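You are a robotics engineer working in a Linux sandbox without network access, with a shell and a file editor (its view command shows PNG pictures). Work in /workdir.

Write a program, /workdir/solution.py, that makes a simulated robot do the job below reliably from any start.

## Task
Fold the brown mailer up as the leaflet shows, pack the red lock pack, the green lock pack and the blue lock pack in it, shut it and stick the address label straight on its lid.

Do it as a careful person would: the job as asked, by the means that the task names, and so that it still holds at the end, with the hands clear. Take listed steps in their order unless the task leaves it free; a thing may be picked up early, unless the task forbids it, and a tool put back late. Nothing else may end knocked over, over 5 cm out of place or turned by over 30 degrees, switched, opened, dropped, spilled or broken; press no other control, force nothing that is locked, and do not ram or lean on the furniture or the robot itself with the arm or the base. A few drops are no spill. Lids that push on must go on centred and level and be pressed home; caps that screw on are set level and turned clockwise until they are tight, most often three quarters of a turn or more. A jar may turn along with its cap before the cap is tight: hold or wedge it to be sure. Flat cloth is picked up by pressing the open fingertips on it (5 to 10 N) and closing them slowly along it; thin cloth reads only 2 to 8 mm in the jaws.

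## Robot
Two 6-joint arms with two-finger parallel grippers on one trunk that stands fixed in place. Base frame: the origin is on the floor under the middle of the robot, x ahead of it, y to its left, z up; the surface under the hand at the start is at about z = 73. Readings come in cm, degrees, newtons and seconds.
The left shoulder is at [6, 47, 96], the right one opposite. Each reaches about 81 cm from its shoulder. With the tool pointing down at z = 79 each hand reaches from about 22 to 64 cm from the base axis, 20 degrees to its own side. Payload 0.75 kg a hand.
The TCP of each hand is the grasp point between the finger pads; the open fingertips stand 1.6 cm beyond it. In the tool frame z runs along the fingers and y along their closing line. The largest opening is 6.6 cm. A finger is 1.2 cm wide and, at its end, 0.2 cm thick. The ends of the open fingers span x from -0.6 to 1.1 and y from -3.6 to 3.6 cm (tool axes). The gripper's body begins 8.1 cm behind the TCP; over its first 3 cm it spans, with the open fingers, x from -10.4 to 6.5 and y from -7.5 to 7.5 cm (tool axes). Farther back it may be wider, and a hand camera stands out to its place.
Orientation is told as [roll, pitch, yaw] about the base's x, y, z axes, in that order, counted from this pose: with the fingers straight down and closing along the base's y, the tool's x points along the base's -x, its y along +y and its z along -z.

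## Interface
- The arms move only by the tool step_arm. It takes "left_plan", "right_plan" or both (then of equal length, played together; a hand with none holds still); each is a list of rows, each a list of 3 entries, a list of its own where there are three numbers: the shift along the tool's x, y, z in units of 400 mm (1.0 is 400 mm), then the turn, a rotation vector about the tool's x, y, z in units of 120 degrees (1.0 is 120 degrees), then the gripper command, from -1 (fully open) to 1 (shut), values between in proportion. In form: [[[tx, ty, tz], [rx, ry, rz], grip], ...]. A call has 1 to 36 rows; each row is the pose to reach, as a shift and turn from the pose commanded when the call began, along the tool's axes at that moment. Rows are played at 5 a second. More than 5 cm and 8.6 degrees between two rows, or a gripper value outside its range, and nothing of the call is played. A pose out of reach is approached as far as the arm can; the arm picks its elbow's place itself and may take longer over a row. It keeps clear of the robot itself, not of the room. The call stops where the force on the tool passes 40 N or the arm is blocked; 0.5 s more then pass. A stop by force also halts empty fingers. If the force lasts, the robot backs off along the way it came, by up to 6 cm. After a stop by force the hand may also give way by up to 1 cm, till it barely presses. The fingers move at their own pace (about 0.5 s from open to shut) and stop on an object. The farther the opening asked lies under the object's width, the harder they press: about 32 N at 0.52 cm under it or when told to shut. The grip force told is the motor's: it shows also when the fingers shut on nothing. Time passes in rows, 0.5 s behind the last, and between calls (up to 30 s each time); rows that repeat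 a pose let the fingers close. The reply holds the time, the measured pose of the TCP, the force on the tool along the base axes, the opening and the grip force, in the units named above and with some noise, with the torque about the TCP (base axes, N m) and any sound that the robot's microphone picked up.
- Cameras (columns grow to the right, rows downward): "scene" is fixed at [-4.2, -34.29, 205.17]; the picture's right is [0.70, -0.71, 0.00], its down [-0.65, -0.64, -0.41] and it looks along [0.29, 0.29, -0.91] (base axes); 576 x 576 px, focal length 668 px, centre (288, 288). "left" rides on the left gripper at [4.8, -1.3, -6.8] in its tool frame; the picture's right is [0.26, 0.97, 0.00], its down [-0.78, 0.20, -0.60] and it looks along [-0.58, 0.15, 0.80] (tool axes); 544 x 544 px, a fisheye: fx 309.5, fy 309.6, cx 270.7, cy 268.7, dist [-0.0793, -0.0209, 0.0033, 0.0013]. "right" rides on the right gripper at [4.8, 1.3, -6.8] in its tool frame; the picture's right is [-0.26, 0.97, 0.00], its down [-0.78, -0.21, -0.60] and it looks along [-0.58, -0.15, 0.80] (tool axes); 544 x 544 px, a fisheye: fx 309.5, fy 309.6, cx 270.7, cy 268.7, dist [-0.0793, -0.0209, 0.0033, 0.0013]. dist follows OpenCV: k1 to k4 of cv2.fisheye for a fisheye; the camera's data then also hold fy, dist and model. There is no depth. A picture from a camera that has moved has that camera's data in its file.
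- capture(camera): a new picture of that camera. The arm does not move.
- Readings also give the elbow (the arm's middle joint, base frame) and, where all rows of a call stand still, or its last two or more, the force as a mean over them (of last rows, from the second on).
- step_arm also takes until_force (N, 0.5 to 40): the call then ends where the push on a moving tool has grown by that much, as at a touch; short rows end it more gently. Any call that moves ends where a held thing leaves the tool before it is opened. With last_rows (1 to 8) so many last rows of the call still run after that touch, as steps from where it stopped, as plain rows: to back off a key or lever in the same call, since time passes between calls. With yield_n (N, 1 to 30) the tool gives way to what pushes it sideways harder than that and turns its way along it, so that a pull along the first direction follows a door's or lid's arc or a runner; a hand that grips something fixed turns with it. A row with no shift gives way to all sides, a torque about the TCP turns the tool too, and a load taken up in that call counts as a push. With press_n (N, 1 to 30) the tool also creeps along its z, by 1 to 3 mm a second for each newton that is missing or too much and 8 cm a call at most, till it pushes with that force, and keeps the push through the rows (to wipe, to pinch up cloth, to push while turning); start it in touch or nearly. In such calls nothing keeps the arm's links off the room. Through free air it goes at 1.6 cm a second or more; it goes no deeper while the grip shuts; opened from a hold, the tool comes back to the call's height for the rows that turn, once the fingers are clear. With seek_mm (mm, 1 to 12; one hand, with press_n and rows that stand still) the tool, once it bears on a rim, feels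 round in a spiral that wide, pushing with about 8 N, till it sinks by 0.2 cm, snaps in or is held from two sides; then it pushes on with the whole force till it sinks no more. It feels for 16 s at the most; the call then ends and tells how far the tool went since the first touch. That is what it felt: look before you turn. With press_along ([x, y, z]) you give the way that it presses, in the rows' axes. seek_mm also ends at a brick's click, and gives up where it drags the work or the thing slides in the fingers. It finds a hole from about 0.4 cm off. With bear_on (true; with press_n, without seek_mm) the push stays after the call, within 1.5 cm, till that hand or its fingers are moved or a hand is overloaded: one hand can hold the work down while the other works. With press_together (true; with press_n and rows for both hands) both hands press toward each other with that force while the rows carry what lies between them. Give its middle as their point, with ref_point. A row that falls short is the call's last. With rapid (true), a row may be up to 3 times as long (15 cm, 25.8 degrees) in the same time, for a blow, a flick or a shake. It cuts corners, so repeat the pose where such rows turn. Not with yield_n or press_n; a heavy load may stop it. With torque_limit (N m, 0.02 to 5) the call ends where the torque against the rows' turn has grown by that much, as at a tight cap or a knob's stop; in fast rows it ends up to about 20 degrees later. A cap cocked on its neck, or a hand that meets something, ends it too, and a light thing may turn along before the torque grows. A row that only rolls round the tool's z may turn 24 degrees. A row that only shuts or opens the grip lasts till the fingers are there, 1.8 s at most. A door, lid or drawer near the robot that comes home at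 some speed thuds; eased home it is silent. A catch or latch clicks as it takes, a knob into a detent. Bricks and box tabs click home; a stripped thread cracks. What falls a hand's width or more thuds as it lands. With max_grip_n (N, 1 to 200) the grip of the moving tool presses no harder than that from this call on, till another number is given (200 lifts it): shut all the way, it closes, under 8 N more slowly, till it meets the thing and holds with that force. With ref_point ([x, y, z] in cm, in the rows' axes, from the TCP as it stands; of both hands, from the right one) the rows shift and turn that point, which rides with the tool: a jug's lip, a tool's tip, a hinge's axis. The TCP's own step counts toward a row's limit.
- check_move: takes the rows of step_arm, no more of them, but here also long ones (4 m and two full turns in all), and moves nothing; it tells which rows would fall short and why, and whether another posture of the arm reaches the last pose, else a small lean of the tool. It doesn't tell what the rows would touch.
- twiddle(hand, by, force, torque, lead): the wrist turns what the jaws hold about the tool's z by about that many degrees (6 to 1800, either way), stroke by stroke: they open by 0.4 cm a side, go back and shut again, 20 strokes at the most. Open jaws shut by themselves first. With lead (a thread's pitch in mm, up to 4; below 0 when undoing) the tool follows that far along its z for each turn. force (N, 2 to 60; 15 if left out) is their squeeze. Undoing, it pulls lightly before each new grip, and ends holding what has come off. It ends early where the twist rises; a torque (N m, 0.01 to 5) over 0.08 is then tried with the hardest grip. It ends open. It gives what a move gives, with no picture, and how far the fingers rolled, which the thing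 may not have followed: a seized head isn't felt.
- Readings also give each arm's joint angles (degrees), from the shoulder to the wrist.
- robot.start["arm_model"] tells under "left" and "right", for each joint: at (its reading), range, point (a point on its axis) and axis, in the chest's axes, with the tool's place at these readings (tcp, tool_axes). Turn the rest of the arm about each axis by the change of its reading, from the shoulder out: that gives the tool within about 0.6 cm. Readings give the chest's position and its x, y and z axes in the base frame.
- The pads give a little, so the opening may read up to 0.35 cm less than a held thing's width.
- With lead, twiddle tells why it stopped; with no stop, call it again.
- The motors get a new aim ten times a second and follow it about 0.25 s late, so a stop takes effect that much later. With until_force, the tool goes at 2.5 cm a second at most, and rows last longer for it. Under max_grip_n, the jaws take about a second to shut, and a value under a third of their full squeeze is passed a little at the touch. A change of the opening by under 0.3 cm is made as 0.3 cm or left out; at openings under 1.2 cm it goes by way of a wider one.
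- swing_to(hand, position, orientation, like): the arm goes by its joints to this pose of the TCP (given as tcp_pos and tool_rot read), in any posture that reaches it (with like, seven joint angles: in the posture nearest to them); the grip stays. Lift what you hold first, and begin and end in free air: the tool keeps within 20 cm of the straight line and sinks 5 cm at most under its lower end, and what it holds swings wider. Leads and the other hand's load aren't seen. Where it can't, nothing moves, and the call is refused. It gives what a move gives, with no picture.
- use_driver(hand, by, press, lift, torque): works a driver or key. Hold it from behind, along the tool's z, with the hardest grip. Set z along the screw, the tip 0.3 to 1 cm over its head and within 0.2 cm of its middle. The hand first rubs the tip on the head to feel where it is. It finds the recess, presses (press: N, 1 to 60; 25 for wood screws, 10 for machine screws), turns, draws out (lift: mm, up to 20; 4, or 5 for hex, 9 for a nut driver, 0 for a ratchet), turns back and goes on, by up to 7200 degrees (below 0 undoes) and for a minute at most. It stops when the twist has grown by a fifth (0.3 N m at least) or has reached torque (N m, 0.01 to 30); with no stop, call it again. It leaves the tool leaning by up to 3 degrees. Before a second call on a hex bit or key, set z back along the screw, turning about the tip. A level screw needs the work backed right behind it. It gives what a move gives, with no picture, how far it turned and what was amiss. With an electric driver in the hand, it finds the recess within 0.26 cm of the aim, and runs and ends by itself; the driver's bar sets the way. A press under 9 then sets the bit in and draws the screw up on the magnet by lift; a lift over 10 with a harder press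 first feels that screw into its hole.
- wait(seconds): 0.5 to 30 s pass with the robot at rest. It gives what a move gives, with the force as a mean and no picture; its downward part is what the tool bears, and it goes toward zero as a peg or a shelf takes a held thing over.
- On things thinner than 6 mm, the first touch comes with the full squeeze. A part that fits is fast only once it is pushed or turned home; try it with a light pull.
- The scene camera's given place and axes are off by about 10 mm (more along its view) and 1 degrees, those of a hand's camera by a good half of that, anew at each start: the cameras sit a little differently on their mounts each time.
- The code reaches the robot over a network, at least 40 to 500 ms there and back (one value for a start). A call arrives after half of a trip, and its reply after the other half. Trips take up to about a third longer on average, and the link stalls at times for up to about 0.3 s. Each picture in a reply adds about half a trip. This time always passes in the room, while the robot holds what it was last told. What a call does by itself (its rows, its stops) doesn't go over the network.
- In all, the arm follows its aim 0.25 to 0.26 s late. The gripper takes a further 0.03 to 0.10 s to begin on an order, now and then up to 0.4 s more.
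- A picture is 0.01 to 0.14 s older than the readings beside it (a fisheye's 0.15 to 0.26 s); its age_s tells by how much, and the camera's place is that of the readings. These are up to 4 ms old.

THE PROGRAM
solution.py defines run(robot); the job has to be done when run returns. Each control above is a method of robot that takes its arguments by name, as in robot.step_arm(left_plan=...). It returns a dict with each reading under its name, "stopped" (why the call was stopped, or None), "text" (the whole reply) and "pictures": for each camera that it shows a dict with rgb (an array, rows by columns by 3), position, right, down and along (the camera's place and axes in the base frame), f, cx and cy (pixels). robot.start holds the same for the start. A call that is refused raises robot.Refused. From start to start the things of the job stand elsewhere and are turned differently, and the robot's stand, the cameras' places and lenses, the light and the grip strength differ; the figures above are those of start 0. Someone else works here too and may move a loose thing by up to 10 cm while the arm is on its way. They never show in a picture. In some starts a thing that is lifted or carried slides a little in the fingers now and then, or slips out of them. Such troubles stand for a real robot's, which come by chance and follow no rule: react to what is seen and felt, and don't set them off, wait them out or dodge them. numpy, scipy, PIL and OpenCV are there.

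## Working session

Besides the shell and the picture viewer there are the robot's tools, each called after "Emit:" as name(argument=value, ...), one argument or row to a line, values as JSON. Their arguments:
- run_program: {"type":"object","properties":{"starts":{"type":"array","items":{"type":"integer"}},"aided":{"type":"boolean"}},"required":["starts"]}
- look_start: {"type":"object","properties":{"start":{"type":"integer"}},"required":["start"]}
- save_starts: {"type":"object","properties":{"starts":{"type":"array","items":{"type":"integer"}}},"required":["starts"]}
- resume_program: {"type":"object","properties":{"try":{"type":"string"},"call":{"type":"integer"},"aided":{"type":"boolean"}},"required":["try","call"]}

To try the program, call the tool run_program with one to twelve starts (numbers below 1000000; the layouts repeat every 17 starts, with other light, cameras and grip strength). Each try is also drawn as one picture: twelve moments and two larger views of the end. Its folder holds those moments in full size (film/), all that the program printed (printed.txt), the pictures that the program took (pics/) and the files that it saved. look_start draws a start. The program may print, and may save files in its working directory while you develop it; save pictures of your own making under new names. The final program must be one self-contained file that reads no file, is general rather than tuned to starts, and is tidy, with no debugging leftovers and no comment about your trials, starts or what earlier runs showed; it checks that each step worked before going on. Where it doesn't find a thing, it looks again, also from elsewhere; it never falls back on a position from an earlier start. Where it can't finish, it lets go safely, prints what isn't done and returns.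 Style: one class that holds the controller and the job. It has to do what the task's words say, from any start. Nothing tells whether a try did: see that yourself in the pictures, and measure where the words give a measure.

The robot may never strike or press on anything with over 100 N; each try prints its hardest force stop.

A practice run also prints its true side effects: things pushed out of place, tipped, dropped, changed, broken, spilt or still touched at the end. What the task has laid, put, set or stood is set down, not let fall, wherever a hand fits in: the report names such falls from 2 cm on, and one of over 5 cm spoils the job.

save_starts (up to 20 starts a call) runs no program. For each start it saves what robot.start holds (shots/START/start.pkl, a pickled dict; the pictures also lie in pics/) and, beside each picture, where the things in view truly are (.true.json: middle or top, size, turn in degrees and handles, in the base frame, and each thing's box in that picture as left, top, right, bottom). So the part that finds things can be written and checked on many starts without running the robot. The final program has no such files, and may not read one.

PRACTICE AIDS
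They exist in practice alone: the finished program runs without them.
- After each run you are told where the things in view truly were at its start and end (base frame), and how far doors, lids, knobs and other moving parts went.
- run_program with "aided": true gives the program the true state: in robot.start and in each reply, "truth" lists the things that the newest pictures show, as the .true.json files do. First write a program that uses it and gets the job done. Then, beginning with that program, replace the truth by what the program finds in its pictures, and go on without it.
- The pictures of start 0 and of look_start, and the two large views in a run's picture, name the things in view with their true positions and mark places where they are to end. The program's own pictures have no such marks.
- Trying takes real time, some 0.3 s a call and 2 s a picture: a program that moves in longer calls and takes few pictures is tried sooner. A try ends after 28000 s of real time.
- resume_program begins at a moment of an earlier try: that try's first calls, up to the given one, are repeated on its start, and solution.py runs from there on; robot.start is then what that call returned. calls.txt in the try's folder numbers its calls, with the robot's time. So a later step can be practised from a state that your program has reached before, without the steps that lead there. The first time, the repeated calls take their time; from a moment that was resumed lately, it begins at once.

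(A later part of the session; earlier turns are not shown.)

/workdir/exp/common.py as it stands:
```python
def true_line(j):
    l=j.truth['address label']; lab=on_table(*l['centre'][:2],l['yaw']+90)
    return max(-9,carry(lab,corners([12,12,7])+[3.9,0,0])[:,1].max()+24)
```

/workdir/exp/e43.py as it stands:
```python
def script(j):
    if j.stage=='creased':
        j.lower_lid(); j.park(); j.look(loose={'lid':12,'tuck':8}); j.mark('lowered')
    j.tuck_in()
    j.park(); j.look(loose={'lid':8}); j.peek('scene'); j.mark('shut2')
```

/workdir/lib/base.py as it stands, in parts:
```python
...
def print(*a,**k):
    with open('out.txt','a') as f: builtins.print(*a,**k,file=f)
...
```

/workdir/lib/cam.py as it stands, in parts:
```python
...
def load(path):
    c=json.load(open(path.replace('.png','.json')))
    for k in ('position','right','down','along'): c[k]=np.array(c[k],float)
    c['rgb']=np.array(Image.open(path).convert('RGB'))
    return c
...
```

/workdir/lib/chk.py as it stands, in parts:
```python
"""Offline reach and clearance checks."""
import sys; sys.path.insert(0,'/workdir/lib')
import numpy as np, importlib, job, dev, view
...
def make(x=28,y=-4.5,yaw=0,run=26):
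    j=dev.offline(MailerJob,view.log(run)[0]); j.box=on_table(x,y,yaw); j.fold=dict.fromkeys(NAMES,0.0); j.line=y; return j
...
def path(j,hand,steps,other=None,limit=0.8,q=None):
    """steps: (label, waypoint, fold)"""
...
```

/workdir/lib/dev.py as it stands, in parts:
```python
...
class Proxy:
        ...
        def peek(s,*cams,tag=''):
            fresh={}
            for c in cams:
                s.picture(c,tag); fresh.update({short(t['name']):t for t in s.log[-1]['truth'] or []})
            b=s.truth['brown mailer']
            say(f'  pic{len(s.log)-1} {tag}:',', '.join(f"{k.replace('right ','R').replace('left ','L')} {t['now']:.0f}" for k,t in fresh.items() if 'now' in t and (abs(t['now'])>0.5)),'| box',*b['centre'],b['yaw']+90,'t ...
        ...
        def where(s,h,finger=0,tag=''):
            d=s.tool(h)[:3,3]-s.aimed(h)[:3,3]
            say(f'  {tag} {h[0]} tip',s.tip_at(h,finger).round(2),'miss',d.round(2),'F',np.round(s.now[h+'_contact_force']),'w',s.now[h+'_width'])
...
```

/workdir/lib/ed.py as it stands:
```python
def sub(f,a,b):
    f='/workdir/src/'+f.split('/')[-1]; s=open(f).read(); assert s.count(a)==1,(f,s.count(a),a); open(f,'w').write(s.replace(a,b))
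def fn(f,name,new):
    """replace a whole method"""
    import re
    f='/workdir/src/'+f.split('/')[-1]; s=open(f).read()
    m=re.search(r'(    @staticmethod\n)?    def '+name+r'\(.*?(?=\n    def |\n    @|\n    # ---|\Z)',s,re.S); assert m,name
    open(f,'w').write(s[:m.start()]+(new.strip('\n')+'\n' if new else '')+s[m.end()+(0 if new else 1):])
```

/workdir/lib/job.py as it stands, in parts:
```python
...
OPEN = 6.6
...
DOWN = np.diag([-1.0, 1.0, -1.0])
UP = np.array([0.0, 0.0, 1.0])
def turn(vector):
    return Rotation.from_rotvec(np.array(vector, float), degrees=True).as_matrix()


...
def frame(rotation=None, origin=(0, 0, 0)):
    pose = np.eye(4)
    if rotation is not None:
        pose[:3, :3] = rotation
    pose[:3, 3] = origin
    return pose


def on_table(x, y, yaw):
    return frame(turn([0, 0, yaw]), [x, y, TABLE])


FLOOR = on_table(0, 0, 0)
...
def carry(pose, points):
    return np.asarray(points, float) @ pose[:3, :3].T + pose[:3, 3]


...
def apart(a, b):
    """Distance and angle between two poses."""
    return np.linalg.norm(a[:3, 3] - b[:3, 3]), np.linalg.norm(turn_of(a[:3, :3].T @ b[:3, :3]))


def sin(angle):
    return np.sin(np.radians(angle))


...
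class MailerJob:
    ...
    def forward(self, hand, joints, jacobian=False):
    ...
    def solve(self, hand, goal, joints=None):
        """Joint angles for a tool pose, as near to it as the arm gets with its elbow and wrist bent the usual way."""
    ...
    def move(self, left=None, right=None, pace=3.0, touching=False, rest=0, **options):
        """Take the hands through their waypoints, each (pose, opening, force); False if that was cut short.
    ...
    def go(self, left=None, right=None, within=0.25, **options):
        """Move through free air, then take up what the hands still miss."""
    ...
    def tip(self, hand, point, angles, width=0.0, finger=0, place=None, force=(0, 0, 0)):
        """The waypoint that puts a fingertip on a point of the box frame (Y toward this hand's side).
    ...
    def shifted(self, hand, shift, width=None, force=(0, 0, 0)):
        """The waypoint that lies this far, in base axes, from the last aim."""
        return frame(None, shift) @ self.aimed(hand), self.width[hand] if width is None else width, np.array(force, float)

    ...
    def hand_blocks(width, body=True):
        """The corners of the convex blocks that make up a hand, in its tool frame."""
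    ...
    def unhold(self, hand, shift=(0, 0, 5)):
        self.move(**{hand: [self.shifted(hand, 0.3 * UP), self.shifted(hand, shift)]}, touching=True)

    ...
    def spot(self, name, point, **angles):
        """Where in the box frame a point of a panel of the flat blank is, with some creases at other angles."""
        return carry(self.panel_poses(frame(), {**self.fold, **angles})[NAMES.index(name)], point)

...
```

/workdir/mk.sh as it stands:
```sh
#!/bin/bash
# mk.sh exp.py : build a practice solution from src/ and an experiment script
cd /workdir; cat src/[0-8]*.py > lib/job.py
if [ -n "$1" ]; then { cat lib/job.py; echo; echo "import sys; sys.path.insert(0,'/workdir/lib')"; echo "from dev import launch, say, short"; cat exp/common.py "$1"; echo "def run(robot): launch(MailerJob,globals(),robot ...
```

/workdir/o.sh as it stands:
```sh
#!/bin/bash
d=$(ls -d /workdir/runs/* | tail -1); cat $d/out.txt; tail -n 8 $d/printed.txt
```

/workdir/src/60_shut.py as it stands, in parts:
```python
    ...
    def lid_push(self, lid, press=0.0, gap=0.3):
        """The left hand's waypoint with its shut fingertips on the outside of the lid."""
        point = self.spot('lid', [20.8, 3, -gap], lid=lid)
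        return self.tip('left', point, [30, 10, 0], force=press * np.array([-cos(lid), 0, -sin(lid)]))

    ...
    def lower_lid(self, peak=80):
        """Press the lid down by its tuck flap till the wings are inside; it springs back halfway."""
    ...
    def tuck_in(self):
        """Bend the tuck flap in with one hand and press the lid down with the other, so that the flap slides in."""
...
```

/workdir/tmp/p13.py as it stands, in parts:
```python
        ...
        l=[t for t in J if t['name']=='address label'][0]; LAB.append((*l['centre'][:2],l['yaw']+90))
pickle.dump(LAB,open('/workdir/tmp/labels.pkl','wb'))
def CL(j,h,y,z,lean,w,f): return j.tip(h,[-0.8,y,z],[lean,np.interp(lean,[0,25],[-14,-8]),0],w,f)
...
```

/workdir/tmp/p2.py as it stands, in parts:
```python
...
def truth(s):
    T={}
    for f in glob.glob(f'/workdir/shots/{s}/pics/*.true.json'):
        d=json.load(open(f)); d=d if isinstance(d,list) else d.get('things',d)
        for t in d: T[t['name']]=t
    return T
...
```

Emit:
resume_program(
  try="083_start4",
  call=467,
  aided=true,
)

```text
start 4: the program ran to its end; ended at 1011 s after 21 calls; force stops 0; side effects: none; picture: runs/084_start4/film.png
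truly, at the start (base frame, cm): brown mailer middle [28.7, -3.6, 73.1], turned -103.0 degrees; red lock pack middle [26.3, 26.7, 74.0], turned -96.0 degrees; brown mailer inside top [29.1, -3.6, 73.3], turned -103.0 degrees; green lock pack middle [37.5, 25.1, 74.0], turned 89.0 degrees; blue lock pack middle [45.9, 14.7, 74.0], turned -88.0 degrees; address label middle [49.5, -35.0, 80.5], turned -111.0 degrees; brown mailer left inner wall middle [33.1, 15.4, 73.1], turned to 0.0 degrees (shut 90.0, open 0.0); brown mailer left wall top middle [32.3, 12.0, 73.1], turned to 0.0 degrees (shut 90.0, open 0.0); brown mailer left back ear middle [40.0, 5.7, 73.1], turned to 0.0 degrees (shut 90.0, open 0.0); brown mailer left outer wall middle [31.5, 8.6, 73.1], turned to -0.0 degrees (shut 90.0, open 0.0); brown mailer right back ear middle [34.7, -16.9, 73.1], turned to 0.0 degrees (shut 90.0, open 0.0); brown mailer left lid wing middle [48.6, 2.6, 73.1], turned to 0.0 degrees (shut 90.0, open 0.0); brown mailer right outer wall middle [25.8, -15.7, 73.1], turned to -0.0 degrees (shut 90.0, open 0.0); brown mailer right wall top middle [25.0, -19.1, 73.1], turned to 0.0 degrees (shut 90.0, open 0.0); brown mailer back wall middle [37.5, -5.6, 73.1], turned to -0.0 degrees (shut 90.0, open 0.0); brown mailer right inner wall middle [24.3, -22.5, 73.1], turned to 0.0 degrees (shut 90.0, open 0.0)
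truly, at the end (base frame, cm): brown mailer middle [35.2, 7.2, 73.1], turned -49.0 degrees; red lock pack middle [36.7, 4.9, 74.3], turned -49.0 degrees; brown mailer inside top [35.5, 7.5, 73.3], turned -49.0 degrees; green lock pack middle [32.4, 9.6, 74.3], turned -47.0 degrees; blue lock pack middle [34.7, 7.2, 76.3], turned 132.0 degrees; address label middle [49.5, -35.0, 80.5], turned -111.0 degrees; brown mailer left lid wing middle [29.7, 13.1, 81.0], turned to 93.8 degrees (shut 90.0, open 0.0); brown mailer lid middle [36.0, 8.0, 82.8], turned to 53.1 degrees (shut 90.0, open 0.0); brown mailer left wall top middle [29.3, 14.1, 79.5], turned to 80.9 degrees (shut 90.0, open 0.0); brown mailer tuck flap middle [30.4, 3.1, 85.8], turned to 43.1 degrees (shut 90.0, open 0.0); brown mailer left inner wall middle [29.5, 13.8, 76.5], turned to 98.3 degrees (shut 90.0, open 0.0); brown mailer left outer wall middle [29.0, 14.3, 76.3], turned to 89.6 degrees (shut 90.0, open 0.0); brown mailer back wall middle [39.6, 11.1, 76.3], turned to 91.2 degrees (shut 90.0, open 0.0); brown mailer right lid wing middle [40.0, 1.3, 81.0], turned to 103.0 degrees (shut 90.0, open 0.0); brown mailer right wall top middle [41.1, 0.4, 79.5], turned to 81.8 degrees (shut 90.0, open 0.0); brown mailer front wall middle [30.8, 3.4, 76.3], turned to 91.0 degrees (shut 90.0, open 0.0)
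truly, parts that move: brown mailer left inner wall turns from 90 (shut) to 0 (open) degrees: 0 at the start, 0 to 98.3 on the way, 98.3 at the end; brown mailer left wall top turns from 90 (shut) to 0 (open) degrees: 0 at the start, 0 to 80.9 on the way, 80.9 at the end; brown mailer left back ear turns from 90 (shut) to 0 (open) degrees: 0 at the start, 0 to 0 on the way, 0 at the end; brown mailer left outer wall turns from 90 (shut) to 0 (open) degrees: -0 at the start, -0 to 89.6 on the way, 89.6 at the end; brown mailer right back ear turns from 90 (shut) to 0 (open) degrees: 0 at the start, 0 to 0 on the way, 0 at the end; brown mailer left lid wing turns from 90 (shut) to 0 (open) degrees: 0 at the start, 0 to 93.8 on the way, 93.8 at the end; brown mailer right outer wall turns from 90 (shut) to 0 (open) degrees: -0 at the start, -0 to 89.6 on the way, 89.6 at the end; brown mailer right wall top turns from 90 (shut) to 0 (open) degrees: 0 at the start, 0 to 81.8 on the way, 81.8 at the end
```

```bash
cd /workdir; ./o.sh
```

```text
resumed 0.01 083_start4 lowered
   l tip [ 0.15  3.08 12.87] miss [-0.1   0.07 -0.08] F [ 9. -7. -3.] w 0.0
  pic0 : tuck 55, lid 43, Lwing 94, Ltop 81, front 90, Linner 98, Louter 90, Rwing 103, back 91, Rtop 82 | box 32.7 2.3 73.1 0.0 tilt 0
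   r tip [-5.51  0.3   8.15] miss [ 0.29 -0.28 -0.35] F [ -7. -11.   2.] w 0.0
  pic1 : tuck 86, lid 49, front 90, Lwing 94, Ltop 81, Rwing 103, Rfront ear 90, Rtop 82, Linner 98, Louter 90 | box 35.1 3.2 73.1 9.0 tilt 0
  (54, 116, 5) r tip [-4.4   0.36  6.66] miss [ 0.72 -0.36 -0.23] F [ 1.  5. -3.] w 0.0
   l tip [-0.74  3.54 11.43] miss [ 0.06  0.53 -0.44] F [5. 1. 6.] w 0.0
  pic2 : tuck 79, lid 61, front 90, Lwing 94, Ltop 81, Linner 98, Rwing 103, Louter 90, Rfront ear 90, Rtop 82, back 91 | box 36.0 5.6 73.2 29.0 tilt 0
  (62, 118, 9) r tip [-3.98  0.3   6.74] miss [ 1.01 -0.31 -0.16] F [ 4. 10. -5.] w 0.0
   l tip [-2.62  3.2   9.87] miss [-1.1   0.17 -1.  ] F [ 3. -1.  5.] w 0.0
  pic3 : tuck 70, lid 70, front 90, Lwing 94, Ltop 81, Linner 98, Louter 90, Rwing 103, Rfront ear 90, Rtop 82, back 91 | box 35.2 7.0 73.1 41.0 tilt 0
  (70, 116, 11) r tip [-3.91  0.33  6.93] miss [ 1.26 -0.34  0.03] F [ 5. 12. -4.] w 0.0
   l tip [-3.34  3.29  8.62] miss [-1.27  0.26 -1.18] F [ 2. -2.  4.] w 0.0
  pic4 : tuck 55, lid 77, front 90, Lwing 94, Ltop 81, Linner 98, Louter 90, Rwing 103, Rfront ear 90, Rtop 82, back 91 | box 34.8 7.2 73.1 41.0 tilt 0
  pic5 : tuck 55, lid 81, front 90, Lwing 94, Ltop 81, Linner 98, Louter 90, Rwing 103, back 91, Rtop 82, Rfront ear 90 | box 34.9 7.2 73.1 41.0 tilt 0
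   l tip [-2.87  2.96  6.71] miss [-0.17 -0.04  0.01] F [ 1. -1. 18.] w 0.0
  pic6 : lid 87, tuck 32, front 91, Ltop 81, Lwing 94, Linner 98, Louter 90, back 91, Rwing 103, Rtop 82, Rfront ear 90 | box 35.2 7.1 73.1 41.0 tilt 0
   poor look 0.07142857142857142
  look8 [35.4  7.5] 40.7 err [ 0.2  0.3 -0.3] good 326/493 lid 91/53
  pic9 : Lwing 94, lid 53, Ltop 81, tuck 43, Linner 98, Louter 90, back 91, Rwing 103, Rtop 82, front 91 | box 35.2 7.2 73.1 41.0 tilt 0
== shut2 @488 t=1011.2
end @488 t=1011.2
```

```bash
cd /workdir; python3 - <<'EOF'
import sys; sys.path.insert(0,'lib')
from ed import *
f='60_shut.py'
fn(f,'lid_push','''    def lid_push(self, lid, gap=0.1, press=0.0):
        """The right hand's waypoint with its shut fingertips on the outside of the lid."""
        point = self.spot('lid', [21.4, 0, -gap], lid=lid)
        return self.tip('right', point, [18, np.interp(lid, [30, 70], [10, 0]), 0], force=-press * UP)

    def hinge_hold(self, lid, off=0.0, press=0.0):
        """The left hand's waypoint with one fingertip behind the back wall and the other on the lid."""
        low, high = np.array([6.35, 0, 5.0]), self.spot('lid', [17.3, 0, -0.2], lid=lid)
        line = low - high
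        place = self.box @ frame(turn([0, np.degrees(np.arctan2(-line[2], line[0])), 0]), (low + high) / 2)
        return self.tip('left', [0, 0.9 * off, off], [42, 0, 90], min(OPEN, np.linalg.norm(line) - 0.2), place=place,
                        force=-press * UP)

    def tuck_push(self, lid, tuck, over, push=2.5, back=0.0):
        """The right hand's waypoint with its fingers' flank on the tuck flap, their tips this far over its edge."""
        x, _, z = self.spot('tuck', [29.35 - max(0, over), 0, 0], lid=lid, tuck=tuck)
        ahead = np.interp(lid + tuck, [100, 155, 190], [6, 2, -20])
        return self.tip('right', [x - back - 0.55 + 0.2 * min(0, over), 0, z + min(0, over) + 0.55 * sin(ahead)],
                        [14, ahead, 0], force=[push, 0, 0])
''')
fn(f,'edge_push','')
fn(f,'lower_lid','''    def lower_lid(self):
        """Press the lid down, first by its tuck flap, which stays outside; it springs back halfway."""
        def at(lid, gap=0.2, tuck=self.fold['tuck'] + 12):
            point = self.spot('tuck', [26.8, 0, -gap], lid=lid, tuck=tuck)
            return self.tip('right', point, [20, np.interp(lid, [0, 60], [6, -4]), 0])

        start, tuck = self.fold['lid'], self.fold['tuck']
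        above = at(start, 2.5, tuck)
        self.move(right=[(frame(None, [0, -15, 3]) @ above[0], *above[1:]), above])
        self.move(right=[at(angle) for angle in np.linspace(start, 62, 8)], pace=1.2, touching=True, rest=1)
        self.peek('scene'); self.where('right')
        self.move(right=[at(40, 1.0, tuck), at(15, 2.5, tuck), self.lid_push(15, 2)], touching=True)
        self.move(right=[self.lid_push(angle) for angle in np.linspace(25, 87, 7)], pace=1.2, touching=True, rest=10)
        self.peek('scene'); self.where('right')
        self.move(right=[self.lid_push(angle) for angle in (70, 50, 25)], touching=True)
        self.fold['lid'] = 50
''')
fn(f,'tuck_in','''    def tuck_in(self):
        """Bend the tuck flap in by its edge, slide up on its face and take it down behind the front wall."""
        tuck, lid = self.fold['tuck'], self.fold['lid']
        pose, width, force = self.tuck_push(lid, tuck, -1.5, 0, 2.0)
        self.go(left=[self.hinge_hold(lid, off) for off in (5, 1.5)], right=[(frame(None, z * UP) @ pose, width, force) for z in (9, 0)])
        self.move(left=self.hinge_hold(lid), pace=1.0, rest=1); self.where('left',1); self.where('left',-1)
        self.move(right=[self.tuck_push(lid, angle, -1.5, np.interp(angle, [tuck, 90], [1, 2.5])) for angle in np.linspace(tuck, 104, 7)],
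                  pace=0.6, touching=True)
        self.where('right'); self.peek('scene')
        self.move(left=self.hinge_hold(lid, 0, 3), right=self.tuck_push(lid, 107, 1.9), pace=0.5, touching=True)
        self.where('right'); self.peek('scene')
        for angle in (lid + 3, 60, 68):
            self.move(left=self.hinge_hold(angle, 0, 3), right=self.tuck_push(angle, 124, 1.9), pace=0.4, touching=True)
            self.where('right', tag=str(angle)); self.where('left',1); self.peek('scene')
        self.move(left=self.hinge_hold(73, 0, 5), right=self.shifted('right', [-2.5, 0, 1]), pace=0.5, touching=True); self.peek('scene')
        self.move(right=[self.shifted('right', 6 * UP), self.lid_push(68, 1.5)], touching=True)
        self.move(left=self.hinge_hold(73, 5), right=self.lid_push(80), touching=True)
        self.move(right=[self.lid_push(90, press=press) for press in (3, 12)], pace=0.6, touching=True, rest=8); self.where('right'); self.peek('scene')
        self.unhold('right', (0, 0, 9))
        self.fold.update(lid=91, tuck=89)
''')
EOF
./mk.sh exp/e43.py
```

```text
(no output)
```

Emit:
resume_program(
  try="076_start4",
  call=459,
  aided=true,
)

```text
start 4: the program ran to its end; ended at 1026 s after 37 calls; force stops 0; side effects: none; picture: runs/085_start4/film.png
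truly, at the start (base frame, cm): brown mailer middle [28.7, -3.6, 73.1], turned -103.0 degrees; red lock pack middle [26.3, 26.7, 74.0], turned -96.0 degrees; brown mailer inside top [29.1, -3.6, 73.3], turned -103.0 degrees; green lock pack middle [37.5, 25.1, 74.0], turned 89.0 degrees; blue lock pack middle [45.9, 14.7, 74.0], turned -88.0 degrees; address label middle [49.5, -35.0, 80.5], turned -111.0 degrees; brown mailer left inner wall middle [33.1, 15.4, 73.1], turned to 0.0 degrees (shut 90.0, open 0.0); brown mailer left wall top middle [32.3, 12.0, 73.1], turned to 0.0 degrees (shut 90.0, open 0.0); brown mailer left back ear middle [40.0, 5.7, 73.1], turned to 0.0 degrees (shut 90.0, open 0.0); brown mailer left outer wall middle [31.5, 8.6, 73.1], turned to -0.0 degrees (shut 90.0, open 0.0); brown mailer right back ear middle [34.7, -16.9, 73.1], turned to 0.0 degrees (shut 90.0, open 0.0); brown mailer left lid wing middle [48.6, 2.6, 73.1], turned to 0.0 degrees (shut 90.0, open 0.0); brown mailer right outer wall middle [25.8, -15.7, 73.1], turned to -0.0 degrees (shut 90.0, open 0.0); brown mailer right wall top middle [25.0, -19.1, 73.1], turned to 0.0 degrees (shut 90.0, open 0.0); brown mailer back wall middle [37.5, -5.6, 73.1], turned to -0.0 degrees (shut 90.0, open 0.0); brown mailer right inner wall middle [24.3, -22.5, 73.1], turned to 0.0 degrees (shut 90.0, open 0.0)
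truly, at the end (base frame, cm): address label middle [49.5, -35.0, 80.5], turned -111.0 degrees; brown mailer left wall top middle [29.8, 10.9, 79.5], turned to 80.9 degrees (shut 90.0, open 0.0); brown mailer right wall top middle [30.4, -7.2, 79.5], turned to 81.8 degrees (shut 90.0, open 0.0); brown mailer left outer wall middle [29.8, 11.2, 76.3], turned to 89.6 degrees (shut 90.0, open 0.0); brown mailer left lid wing middle [29.9, 9.9, 76.9], turned to 93.7 degrees (shut 90.0, open 0.0); brown mailer left inner wall middle [29.8, 10.5, 76.5], turned to 98.3 degrees (shut 90.0, open 0.0); brown mailer right outer wall middle [30.4, -7.5, 76.3], turned to 89.6 degrees (shut 90.0, open 0.0); brown mailer right inner wall middle [30.4, -6.8, 76.4], turned to 97.4 degrees (shut 90.0, open 0.0); brown mailer right lid wing middle [30.4, -5.8, 76.9], turned to 103.0 degrees (shut 90.0, open 0.0); brown mailer lid middle [30.2, 1.8, 79.2], turned to 91.4 degrees (shut 90.0, open 0.0); brown mailer back wall middle [36.0, 2.0, 76.3], turned to 90.9 degrees (shut 90.0, open 0.0); brown mailer front wall middle [24.2, 1.7, 76.3], turned to 89.5 degrees (shut 90.0, open 0.0); label feeder middle [53.1, -36.4, 76.7], turned -111.0 degrees; yellow bell end middle [30.3, -50.6, 74.4], turned -89.0 degrees; green buckle middle [36.1, -50.6, 74.0], turned 2.0 degrees; yellow buckle middle [41.9, -50.6, 74.0], turned -7.0 degrees
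truly, parts that move: brown mailer left inner wall turns from 90 (shut) to 0 (open) degrees: 0 at the start, 0 to 98.3 on the way, 98.3 at the end; brown mailer left wall top turns from 90 (shut) to 0 (open) degrees: 0 at the start, 0 to 80.9 on the way, 80.9 at the end; brown mailer left back ear turns from 90 (shut) to 0 (open) degrees: 0 at the start, 0 to 0 on the way, 0 at the end; brown mailer left outer wall turns from 90 (shut) to 0 (open) degrees: -0 at the start, -0 to 89.6 on the way, 89.6 at the end; brown mailer right back ear turns from 90 (shut) to 0 (open) degrees: 0 at the start, 0 to 0 on the way, 0 at the end; brown mailer left lid wing turns from 90 (shut) to 0 (open) degrees: 0 at the start, 0 to 93.8 on the way, 93.7 at the end; brown mailer right outer wall turns from 90 (shut) to 0 (open) degrees: -0 at the start, -0 to 89.6 on the way, 89.6 at the end; brown mailer right wall top turns from 90 (shut) to 0 (open) degrees: 0 at the start, 0 to 81.8 on the way, 81.8 at the end
```

```bash
cd /workdir; ./o.sh | sed -E 's/, [LR][a-z ]+ -?[0-9]+//g'
```

```text
resumed 0.01 076_start4 creased
  pic0 : tuck 67, lid 61, front 90 | box 31.1 2.3 73.1 -1.0 tilt 0
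   r tip [-6.7  -0.02 10.15] miss [ 0.17  0.03 -0.01] F [0. 1. 6.] w 0.0
  pic1 : lid 84, tuck 55, front 90, back 91 | box 31.0 2.4 73.1 -1.0 tilt 0
   r tip [-2.82  0.08  7.18] miss [ 0.45 -0.09  0.  ] F [ 0. -1.  6.] w 0.0
  look3 [31.1  2.6] -1.2 err [ 0.2  0.3 -0.2] good 432/482 lid 49/49 tuck 55/55
== lowered @470 t=986.5
   ?471 {'r platform': 0.2}
   ?472 {'r platform': 0.2}
   l tip [ 2.35  0.05 10.  ] miss [ 0.1   0.08 -0.02] F [-3.  5.  4.] w 6.29
   l tip [6.46 0.1  4.98] miss [ 0.1   0.08 -0.02] F [-3.  5.  4.] w 6.29
   r tip [-6.24 -0.13  7.43] miss [ 0.11  0.13 -0.02] F [ -8. -10.   4.] w 0.0
  pic4 : tuck 104, lid 50, back 90, front 90 | box 31.1 2.5 73.2 -1.0 tilt 0
   r tip [-5.03 -0.21 10.99] miss [-0.    0.2   0.44] F [-4. -0. -4.] w 0.0
  pic5 : tuck 98, lid 53, back 90, front 90 | box 31.0 2.4 73.1 0.0 tilt 0
  52.48997916712168 r tip [-4.55 -0.28 10.02] miss [-0.39  0.28  0.41] F [ 1. 11. -1.] w 0.0
   l tip [2.6  0.31 9.6 ] miss [ 0.56  0.33 -0.23] F [14. -7. -6.] w 6.32
  pic6 : tuck 106, lid 56, back 90, front 90 | box 31.3 2.3 73.2 1.0 tilt 0
  60 r tip [-4.58 -0.05  8.43] miss [-0.08  0.05  0.14] F [-3.  3.  4.] w 0.0
   l tip [2.14 0.29 9.29] miss [ 0.53  0.33 -0.04] F [14. -8. -6.] w 6.29
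  pic7 : tuck 112, lid 61, back 90, front 90 | box 31.3 2.3 73.1 1.0 tilt 0
   ?483 {'r platform': 0.5}
  68 r tip [-4.8  -0.04  6.85] miss [-0.12  0.05 -0.02] F [-4. -2.  4.] w 0.0
   l tip [1.84 0.34 8.69] miss [0.52 0.35 0.04] F [12. -7. -4.] w 5.98
  pic8 : tuck 112, lid 69, back 90, front 90 | box 31.3 2.3 73.1 1.0 tilt 0
   ?485 {'r platform': 0.3}
  pic9 : tuck 102, lid 73, back 91, front 90 | box 30.6 2.0 73.1 1.0 tilt 0
   r tip [-3.27  0.4   6.04] miss [ 0.03 -0.38 -0.65] F [ 4.  7. 11.] w 0.0
  pic10 : lid 91, tuck 88, front 90, back 91 | box 30.1 1.9 73.1 2.0 tilt 0
  look12 [30.3  2. ] 1.6 err [ 0.2  0.2 -0.4] good 341/398 lid 84/91
  pic13 : Ltop 81, lid 91, back 91, front 90 | box 30.1 1.8 73.1 2.0 tilt 0
== shut2 @496 t=1026.2
end @496 t=1026.2
```

```bash
cd /workdir; python3 - <<'EOF'
import sys; sys.path.insert(0,'lib')
from ed import *
f='60_shut.py'
sub(f,"self.tuck_push(lid, 107, 1.9)","self.tuck_push(lid, 107, 1.5)")
sub(f,"self.tuck_push(angle, 124, 1.9)","self.tuck_push(angle, 125, 1.7)")
import pickle, numpy as np
L=pickle.load(open('tmp/labels.pkl','rb')); print(L)
EOF
ls shots | head -40; cat lib/view.py; python3 -c "
import json;d=json.load(open('/workdir/shots/4/'+[f for f in __import__('os').listdir('/workdir/shots/4') if 'scene' in f and 'true' in f][0])) if 0 else None"; ls shots/4 shots/4/pics
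```

```text
[(45.3, -35.6, 16.0), (26.6, -35.8, -3.0), (46.4, -33.5, -22.0), (27.4, -43.7, 16.0), (49.5, -35.0, -21.0), (33.9, -33.8, 9.0), (33.4, -31.8, 0.0), (43.7, -37.4, 19.0), (43.5, -35.4, 22.0), (33.4, -36.6, -7.0), (40.3, -37.2, -31.0), (35.4, -33.2, 5.0), (33.6, -37.1, -1.0), (49.8, -33.9, -34.0), (30.1, -41.3, 4.0), (40.1, -35.3, -9.0), (44.9, -34.2, -23.0)]
0
1
10
11
12
13
14
15
16
2
3
4
5
6
7
8
9
import pickle,sys,glob,numpy as np,cv2
from PIL import Image, ImageDraw
def rundir(n=None):
    return sorted(glob.glob('/workdir/runs/*'))[-1] if n is None else glob.glob(f'/workdir/runs/{int(n):03d}_*')[0]
def log(n=None): return pickle.load(open(rundir(n)+'/log.pkl','rb'))
def sheet(ims,cols=4,size=None,names=None,out='/workdir/tmp/a.png'):
    size=size or 1600//cols
    t=[]
    for i,im in enumerate(ims):
        sc=size/max(im.shape[:2])
        a=cv2.resize(np.ascontiguousarray(im),None,fx=sc,fy=sc,interpolation=cv2.INTER_AREA if sc<1 else cv2.INTER_CUBIC)
        c=np.zeros((size if im.shape[0]>=im.shape[1] else a.shape[0],size,3),np.uint8); c[:min(size,a.shape[0]),:min(size,a.shape[1])]=a[:size,:size]
        cv2.putText(c,str(names[i] if names else i),(3,14),0,0.5,(255,255,0),1); t.append(c)
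    H=max(x.shape[0] for x in t); t=[np.pad(x,((0,H-x.shape[0]),(0,0),(0,0))) for x in t]
    while len(t)%cols: t.append(np.zeros_like(t[0]))
    Image.fromarray(np.vstack([np.hstack(t[i:i+cols]) for i in range(0,len(t),cols)])).save(out)
def up(e,gamma=1):
    im=e['pic']['rgb']; im=im if e['cam']=='scene' else im[::-1,::-1]
    return im if gamma==1 else (255*(im/255.)**gamma).astype(np.uint8)
if __name__=='__main__':
    a=sys.argv[1:]
    L=log(None if not a or a[0]=='-' else a[0])
    idx=eval(a[1]) if len(a)>1 else range(len(L))
    cols=int(a[2]) if len(a)>2 else 4
    size=int(a[3]) if len(a)>3 else None
    sheet([up(L[i],0.75) for i in idx],cols,size,names=[f"{i} {L[i]['cam']} {L[i]['tag']}" for i in idx])
shots/4:
pics
start.pkl

shots/4/pics:
000_left.json
000_left.png
000_left.true.json
000_right.json
000_right.png
000_right.true.json
000_scene.json
000_scene.png
000_scene.true.json
```

View /workdir/tmp/leaf.png

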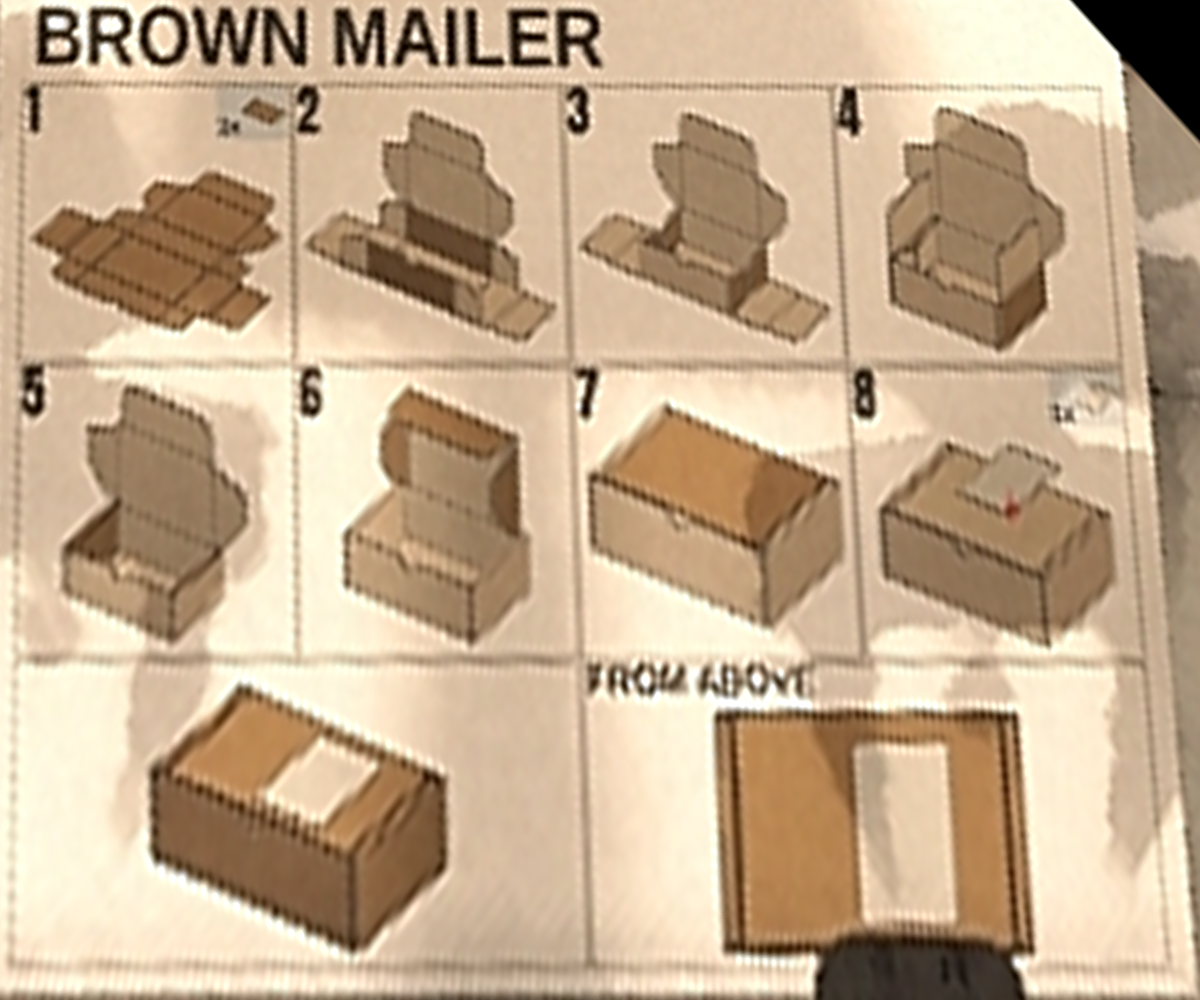

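```bash
cd /workdir; cat > tmp/p15.py <<'EOF'
import sys; sys.path.insert(0,'/workdir/lib')
from chk import *
import pickle
j=make(33,2,0,85); L=pickle.load(open('/workdir/tmp/labels.pkl','rb'))
print(j.chain['right']['limits'], j.chain['right']['points'], j.chain['right']['tool'][:3,3])
def wp(place,pt,tilt,head,flip,w=3):
    # hand axis: heading head, tilt down; jaws in the vertical plane
    R=turn([0,0,head])@turn([0,-(90-tilt),0])@turn([0,0,90*flip])@DOWN
    return place@frame(R,np.array(pt)-R@[0.25,0,1.6])
def rep(pose,w=3):
    q=j.solve('right',pose); d,a=apart(j.forward('right',q),pose); B=np.concatenate(j.hand_blocks(w)); P=carry(pose,B)
    pts=np.concatenate([(b[:,None]*s+b[None]*(1-s)).reshape(-1,3) for b in j.hand_blocks(w) for s in np.linspace(0,1,6)]); P=carry(pose,pts)
    return f"r{d+a/5:4.1f} p{np.maximum(P[:,0]-18,P[:,2]-83.7).min():5.1f} q{q.round().astype(int)}"
for x,y,yaw in [L[i] for i in (1,3,14,5,10,8,4,13)]:
    pl=on_table(x,y,yaw); print(x,y,yaw)
    for tilt,head in ((45,0),(60,0),(68,0),(15,70)):
        print('  ',tilt,head,*[rep(wp(pl,[-3.3,0,7.5],tilt,head,f)) for f in (1,-1)],sep=' | ')
for bx,by,yaw in ((33,2,0),(38,-5,0),(40,-8,20),(36,-3,45)):
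    pl=on_table(bx,by,yaw); print('box',bx,by,yaw)
    for tilt,head in ((30,0),(45,0),(60,0),(15,70)):
        print('  ',tilt,head,*[rep(wp(pl,[-3.3,-2.3,7.0],tilt,head,f)) for f in (1,-1)],sep=' | ')
EOF
python3 tmp/p15.py
cat > exp/e44.py <<'EOF'
def script(j):
    l=j.truth['address label']; lab=on_table(*l['centre'][:2],l['yaw']+90); say(l)
    for pt,ang in (([36,30,22],[0,10,0]),):
        j.move(right=j.tip('right',pt,ang,OPEN,place=FLOOR),rest=2); j.peek('right')
    for pt,ang in (([-2,0,16],[0,-10,0]),([-3,0,11],[0,-15,0]),([-5,0,11],[0,-30,90]),([-5,0,11],[0,-30,-90]),([-6,1,9],[0,-30,90])):
        j.move(right=j.tip('right',pt,ang,OPEN,place=lab),rest=2); j.peek('right'); j.where('right')
    j.peek('left','scene')
EOF
./mk.sh exp/e44.py
```

```text
[[-175.  175.]
 [-104.   70.]
 [   2.  178.]
 [-175.  175.]
 [-105.  126.]
 [-175.  175.]] [[  6.  -47.   91.2]
 [  6.  -47.   96. ]
 [ 13.9 -37.1 123.8]
 [ 26.4 -21.5 124.2]
 [ 32.6 -13.7 124.3]
 [ 32.5 -13.8 113.8]] [ 32.4 -13.9 104.3]
26.6 -35.8 -3.0
   | 45 | 0 | r 0.0 p -1.9 q[ 81   4 167 -88  45  78] | r 0.0 p -1.9 q[  80    4  168  -89   45 -101]
   | 60 | 0 | r 0.0 p -0.3 q[ 62  -8 164 -70  29  39] | r 0.0 p -0.3 q[  61   -9  165  -71   28 -141]
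   | 68 | 0 | r 0.0 p  0.5 q[ 53 -11 161 -48  24   9] | r 0.0 p  0.5 q[  51  -11  162  -48   24 -172]
   | 15 | 70 | r 0.0 p -3.1 q[-41  46 162  81  69  62] | r 0.0 p -3.9 q[ -40   45  161   81   69 -117]
27.4 -43.7 16.0
   | 45 | 0 | r 4.0 p -1.9 q[  14  -20  176 -158   11   67] | r 4.1 p -1.9 q[  13  -20  176 -158   11 -114]
   | 60 | 0 | r 0.9 p -0.3 q[  -4  -24  174   66   11 -173] | r 0.0 p -0.1 q[ -6 -21 175 101  11 -30]
   | 68 | 0 | r 0.0 p  0.5 q[   2  -21  170   27   11 -130] | r 0.0 p  0.5 q[  0 -21 169  31  12  44]
   | 15 | 70 | r 0.0 p -2.7 q[-48  38 139  45  77  92] | r 0.0 p -1.0 q[-47  38 138  46  78 -87]
30.1 -41.3 4.0
   | 45 | 0 | r 0.5 p -1.9 q[  41    0  176 -139   41   86] | r 0.7 p -1.9 q[  38   -1  176 -141   40  -96]
   | 60 | 0 | r 0.0 p  1.1 q[  26  -13  169 -109   12   39] | r 0.0 p  1.1 q[  24  -14  169 -113   11 -139]
   | 68 | 0 | r 0.0 p  2.0 q[ 22 -13 164 -38  11 -36] | r 0.1 p  2.0 q[ 20 -14 164 -35  11 139]
   | 15 | 70 | r 0.0 p -2.7 q[-44  38 147  63  73  86] | r 0.0 p -0.7 q[-44  38 146  63  73 -93]
33.9 -33.8 9.0
   | 45 | 0 | r 0.0 p -0.7 q[  48    6  164 -133   37   79] | r 0.0 p -0.7 q[  46    5  165 -135   37 -100]
   | 60 | 0 | r 0.0 p  1.1 q[ 39  -2 156 -93  15  29] | r 0.0 p  1.2 q[  38   -2  157  -95   14 -150]
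   | 68 | 0 | r 0.0 p  2.7 q[ 35  -2 151 -41  15 -26] | r 0.0 p  2.7 q[ 34  -3 151 -40  14 152]
   | 15 | 70 | r 0.0 p -1.9 q[-21  38 145  81  75  87] | r 0.0 p  4.0 q[-20  38 144  81  75 -91]
40.3 -37.2 -31.0
   | 45 | 0 | r 0.0 p  6.6 q[ 47  17 138 -77  45  55] | r 0.0 p  4.2 q[  46   16  139  -78   45 -125]
   | 60 | 0 | r 0.0 p  7.7 q[ 38  11 135 -55  35  25] | r 0.0 p  6.4 q[  37   11  136  -56   34 -154]
   | 68 | 0 | r 0.0 p  8.6 q[ 33  10 133 -38  33   5] | r 0.1 p  7.6 q[  33   10  134  -39   32 -173]
   | 15 | 70 | r11.9 p -0.6 q[  14    0  146   69   11 -173] | r 0.0 p -0.5 q[  -7   41  156  136   87 -102]
43.5 -35.4 22.0
   | 45 | 0 | r 2.2 p  6.3 q[  22    9  149 -158   22   70] | r 2.3 p  7.4 q[  21    9  149 -158   21 -111]
   | 60 | 0 | r 1.2 p  9.1 q[  12    8  139   49   11 -148] | r 1.1 p 10.0 q[ 11   8 139  56  11  24]
   | 68 | 0 | r 0.0 p 10.6 q[  16    8  136    9   14 -105] | r 0.0 p 11.0 q[ 15   8 135  11  14  72]
   | 15 | 70 | r 0.0 p 10.7 q[-17  43 114  67  83 112] | r 0.0 p 16.4 q[-16  44 113  67  83 -68]
49.5 -35.0 -21.0
   | 45 | 0 | r 0.0 p 10.5 q[ 36  22 127 -87  36  43] | r 0.0 p 10.5 q[  35   22  128  -88   36 -136]
   | 60 | 0 | r 0.0 p 14.9 q[ 30  20 120 -51  30   4] | r 0.2 p 14.7 q[  29   19  122  -54   29 -173]
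   | 68 | 0 | r 0.0 p 16.7 q[ 26  20 116 -31  33 -18] | r 0.0 p 16.5 q[ 26  20 117 -31  32 162]
   | 15 | 70 | r10.9 p  8.8 q[   8   17  124   62   24 -173] | r 0.0 p  9.1 q[ -6  38 134 123  71 -84]
49.8 -33.9 -34.0
   | 45 | 0 | r 0.0 p 11.8 q[ 40  28 116 -69  47  38] | r 0.0 p 11.5 q[  39   27  117  -69   46 -141]
   | 60 | 0 | r 0.0 p 15.2 q[ 33  24 112 -45  41  11] | r 0.0 p 14.0 q[  33   24  113  -46   40 -168]
   | 68 | 0 | r 0.0 p 17.4 q[ 30  24 109 -31  41  -4] | r 0.3 p 15.5 q[ 29  24 109 -29  41 173]
   | 15 | 70 | r10.3 p  6.1 q[  15   16  127   72   11 -173] | r 0.0 p  6.4 q[  6  38 140 149  73 -89]
box 33 2 0
   | 30 | 0 | r 0.0 p -2.7 q[ 84  47  88 -71  65  39] | r 0.0 p -2.7 q[  84   46   89  -72   65 -140]
   | 45 | 0 | r 0.0 p -1.2 q[ 80  42  87 -56  57  25] | r 0.0 p -1.2 q[  80   41   89  -57   56 -155]
   | 60 | 0 | r 0.0 p  0.6 q[ 75  40  84 -37  54   6] | r 0.0 p  0.6 q[  74   39   86  -37   53 -173]
   | 15 | 70 | r 0.7 p -3.2 q[ 57  41 124 162  60  95] | r 0.6 p -0.1 q[ 57  41 124 162  60 -85]
box 38 -5 0
   | 30 | 0 | r 0.0 p  2.0 q[ 76  40 105 -82  58  48] | r 0.0 p  2.0 q[  76   39  106  -83   58 -131]
   | 45 | 0 | r 0.0 p  2.7 q[ 71  34 103 -65  48  30] | r 0.0 p  2.7 q[  71   34  104  -66   47 -149]
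   | 60 | 0 | r 0.0 p  4.0 q[ 66  32  98 -41  44   5] | r 0.2 p  4.0 q[  66   31  100  -43   43 -173]
   | 15 | 70 | r 0.0 p -0.1 q[ 43  40 129 152  66  95] | r 0.0 p  4.9 q[ 43  40 129 151  65 -85]
box 40 -8 20
   | 30 | 0 | r 0.0 p  2.2 q[  65   32  125 -121   45   67] | r 0.0 p  2.6 q[  64   32  126 -122   45 -112]
   | 45 | 0 | r 0.0 p  4.8 q[ 61  26 120 -97  28  39] | r 0.0 p  5.9 q[  60   26  121  -98   27 -140]
   | 60 | 0 | r 0.0 p  6.8 q[ 56  25 111 -45  25 -16] | r 0.0 p  7.2 q[ 56  25 112 -45  24 164]
   | 15 | 70 | r 0.0 p  7.6 q[ 25  43 118 109  68 109] | r 0.0 p 13.3 q[ 25  43 117 109  67 -70]
box 36 -3 45
   | 30 | 0 | r 0.2 p  0.6 q[  60   31  128 -158   39   80] | r 5.7 p  3.0 q[ 58  25 116 -75  11 173]
   | 45 | 0 | r 0.0 p  2.2 q[  58   26  121 -140   15   60] | r 2.1 p  5.3 q[ 58  25 116 -74  11 173]
   | 60 | 0 | r 0.0 p  4.5 q[ 57  26 111 -23  15 -58] | r 0.0 p  6.7 q[ 56  26 111 -21  15 120]
   | 15 | 70 | r 0.0 p 10.5 q[ 29  50  97  85  75 124] | r 0.0 p 14.6 q[ 29  51  95  85  75 -55]
```

Emit:
resume_program(
  try="085_start4",
  call=496,
  aided=true,
)

```text
start 4: the program ran to its end; ended at 1056 s after 14 calls; force stops 0; side effects: none; picture: runs/086_start4/film.png
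truly, at the start (base frame, cm): brown mailer middle [28.7, -3.6, 73.1], turned -103.0 degrees; red lock pack middle [26.3, 26.7, 74.0], turned -96.0 degrees; brown mailer inside top [29.1, -3.6, 73.3], turned -103.0 degrees; green lock pack middle [37.5, 25.1, 74.0], turned 89.0 degrees; blue lock pack middle [45.9, 14.7, 74.0], turned -88.0 degrees; address label middle [49.5, -35.0, 80.5], turned -111.0 degrees; brown mailer left inner wall middle [33.1, 15.4, 73.1], turned to 0.0 degrees (shut 90.0, open 0.0); brown mailer left wall top middle [32.3, 12.0, 73.1], turned to 0.0 degrees (shut 90.0, open 0.0); brown mailer left back ear middle [40.0, 5.7, 73.1], turned to 0.0 degrees (shut 90.0, open 0.0); brown mailer left outer wall middle [31.5, 8.6, 73.1], turned to -0.0 degrees (shut 90.0, open 0.0); brown mailer right back ear middle [34.7, -16.9, 73.1], turned to 0.0 degrees (shut 90.0, open 0.0); brown mailer left lid wing middle [48.6, 2.6, 73.1], turned to 0.0 degrees (shut 90.0, open 0.0); brown mailer right outer wall middle [25.8, -15.7, 73.1], turned to -0.0 degrees (shut 90.0, open 0.0); brown mailer right wall top middle [25.0, -19.1, 73.1], turned to 0.0 degrees (shut 90.0, open 0.0); brown mailer back wall middle [37.5, -5.6, 73.1], turned to -0.0 degrees (shut 90.0, open 0.0); brown mailer right inner wall middle [24.3, -22.5, 73.1], turned to 0.0 degrees (shut 90.0, open 0.0)
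truly, at the end (base frame, cm): address label middle [49.5, -35.0, 80.5], turned -111.0 degrees; label feeder middle [53.1, -36.4, 76.7], turned -111.0 degrees; brown mailer left wall top middle [29.8, 10.9, 79.5], turned to 80.9 degrees (shut 90.0, open 0.0); yellow buckle middle [41.9, -50.6, 74.0], turned -7.0 degrees; red twin lock middle [47.7, -50.6, 74.7], turned -52.0 degrees; green buckle middle [36.1, -50.6, 74.0], turned 2.0 degrees; brown mailer left outer wall middle [29.8, 11.2, 76.3], turned to 89.6 degrees (shut 90.0, open 0.0); brown mailer left lid wing middle [29.9, 9.9, 76.9], turned to 93.7 degrees (shut 90.0, open 0.0); brown mailer left inner wall middle [29.8, 10.5, 76.5], turned to 98.3 degrees (shut 90.0, open 0.0); black trim tray middle [39.0, -53.2, 73.5], turned -90.0 degrees; yellow bell end middle [30.3, -50.6, 74.4], turned -89.0 degrees; brown mailer lid middle [30.2, 1.8, 79.2], turned to 91.4 degrees (shut 90.0, open 0.0); yellow twin lock middle [47.7, -55.8, 74.7], turned -106.0 degrees; brown mailer back wall middle [36.0, 2.0, 76.3], turned to 90.9 degrees (shut 90.0, open 0.0); yellow drum lock middle [30.3, -55.8, 74.8], turned -96.0 degrees; brown mailer front wall middle [24.2, 1.7, 76.3], turned to 89.5 degrees (shut 90.0, open 0.0)
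truly, parts that move: brown mailer left inner wall turns from 90 (shut) to 0 (open) degrees: 0 at the start, 0 to 98.3 on the way, 98.3 at the end; brown mailer left wall top turns from 90 (shut) to 0 (open) degrees: 0 at the start, 0 to 80.9 on the way, 80.9 at the end; brown mailer left back ear turns from 90 (shut) to 0 (open) degrees: 0 at the start, 0 to 0 on the way, 0 at the end; brown mailer left outer wall turns from 90 (shut) to 0 (open) degrees: -0 at the start, -0 to 89.6 on the way, 89.6 at the end; brown mailer right back ear turns from 90 (shut) to 0 (open) degrees: 0 at the start, 0 to 0 on the way, 0 at the end; brown mailer left lid wing turns from 90 (shut) to 0 (open) degrees: 0 at the start, 0 to 93.8 on the way, 93.7 at the end; brown mailer right outer wall turns from 90 (shut) to 0 (open) degrees: -0 at the start, -0 to 89.6 on the way, 89.6 at the end; brown mailer right wall top turns from 90 (shut) to 0 (open) degrees: 0 at the start, 0 to 81.8 on the way, 81.8 at the end
```

```bash
cd /workdir; ./o.sh | cut -c1-400| sed -E 's/, [LR][a-z ]+ -?[0-9]+//g'; python3 lib/view.py - "range(6)" 3 520
```

```text
resumed 0.02 085_start4 shut2
{'name': 'address label', 'centre': [49.5, -35.0, 80.5], 'size': [6.0, 9.0, 0.0], 'yaw': -111.0, 'tilt': 0, 'foot_top_z': [80.4, 80.6]}
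  pic0 : Ltop 81, lid 91, back 91, tuck 88, front 90 | box 30.1 1.8 73.1 2.0 tilt 0
  pic1 : Ltop 81, lid 91, back 91 | box 30.1 1.8 73.1 2.0 tilt 0
   r tip [16.18 36.84 15.89] miss [-0.12 -0.08 -0.11] F [-7. -2.  2.] w 6.6
  pic2 : Ltop 81, lid 91 | box 30.1 1.8 73.1 2.0 tilt 0
   r tip [15.05 36.51 10.76] miss [-0.33 -0.13 -0.24] F [1. 1. 4.] w 6.6
  pic3 : Ltop 81, lid 91 | box 30.1 1.8 73.1 2.0 tilt 0
   r tip [13.58 35.41 11.01] miss [0.03 0.22 0.01] F [ 9.  6. -4.] w 6.6
   ?505 {'r reach': 0.3}
  pic4 : Ltop 81, lid 91 | box 30.1 1.8 73.1 2.0 tilt 0
   r tip [13.56 35.44 11.15] miss [0.01 0.18 0.11] F [-0.  0. -7.] w 6.6
  pic5 : Ltop 81 | box 30.1 1.8 73.1 2.0 tilt 0
   r tip [12.34 36.08  8.92] miss [ 0.1   0.1  -0.08] F [2. 0. 3.] w 6.6
  pic7 : Ltop 81, lid 91, back 91, front 90 | box 30.1 1.8 73.1 2.0 tilt 0
end @510 t=1055.0
```

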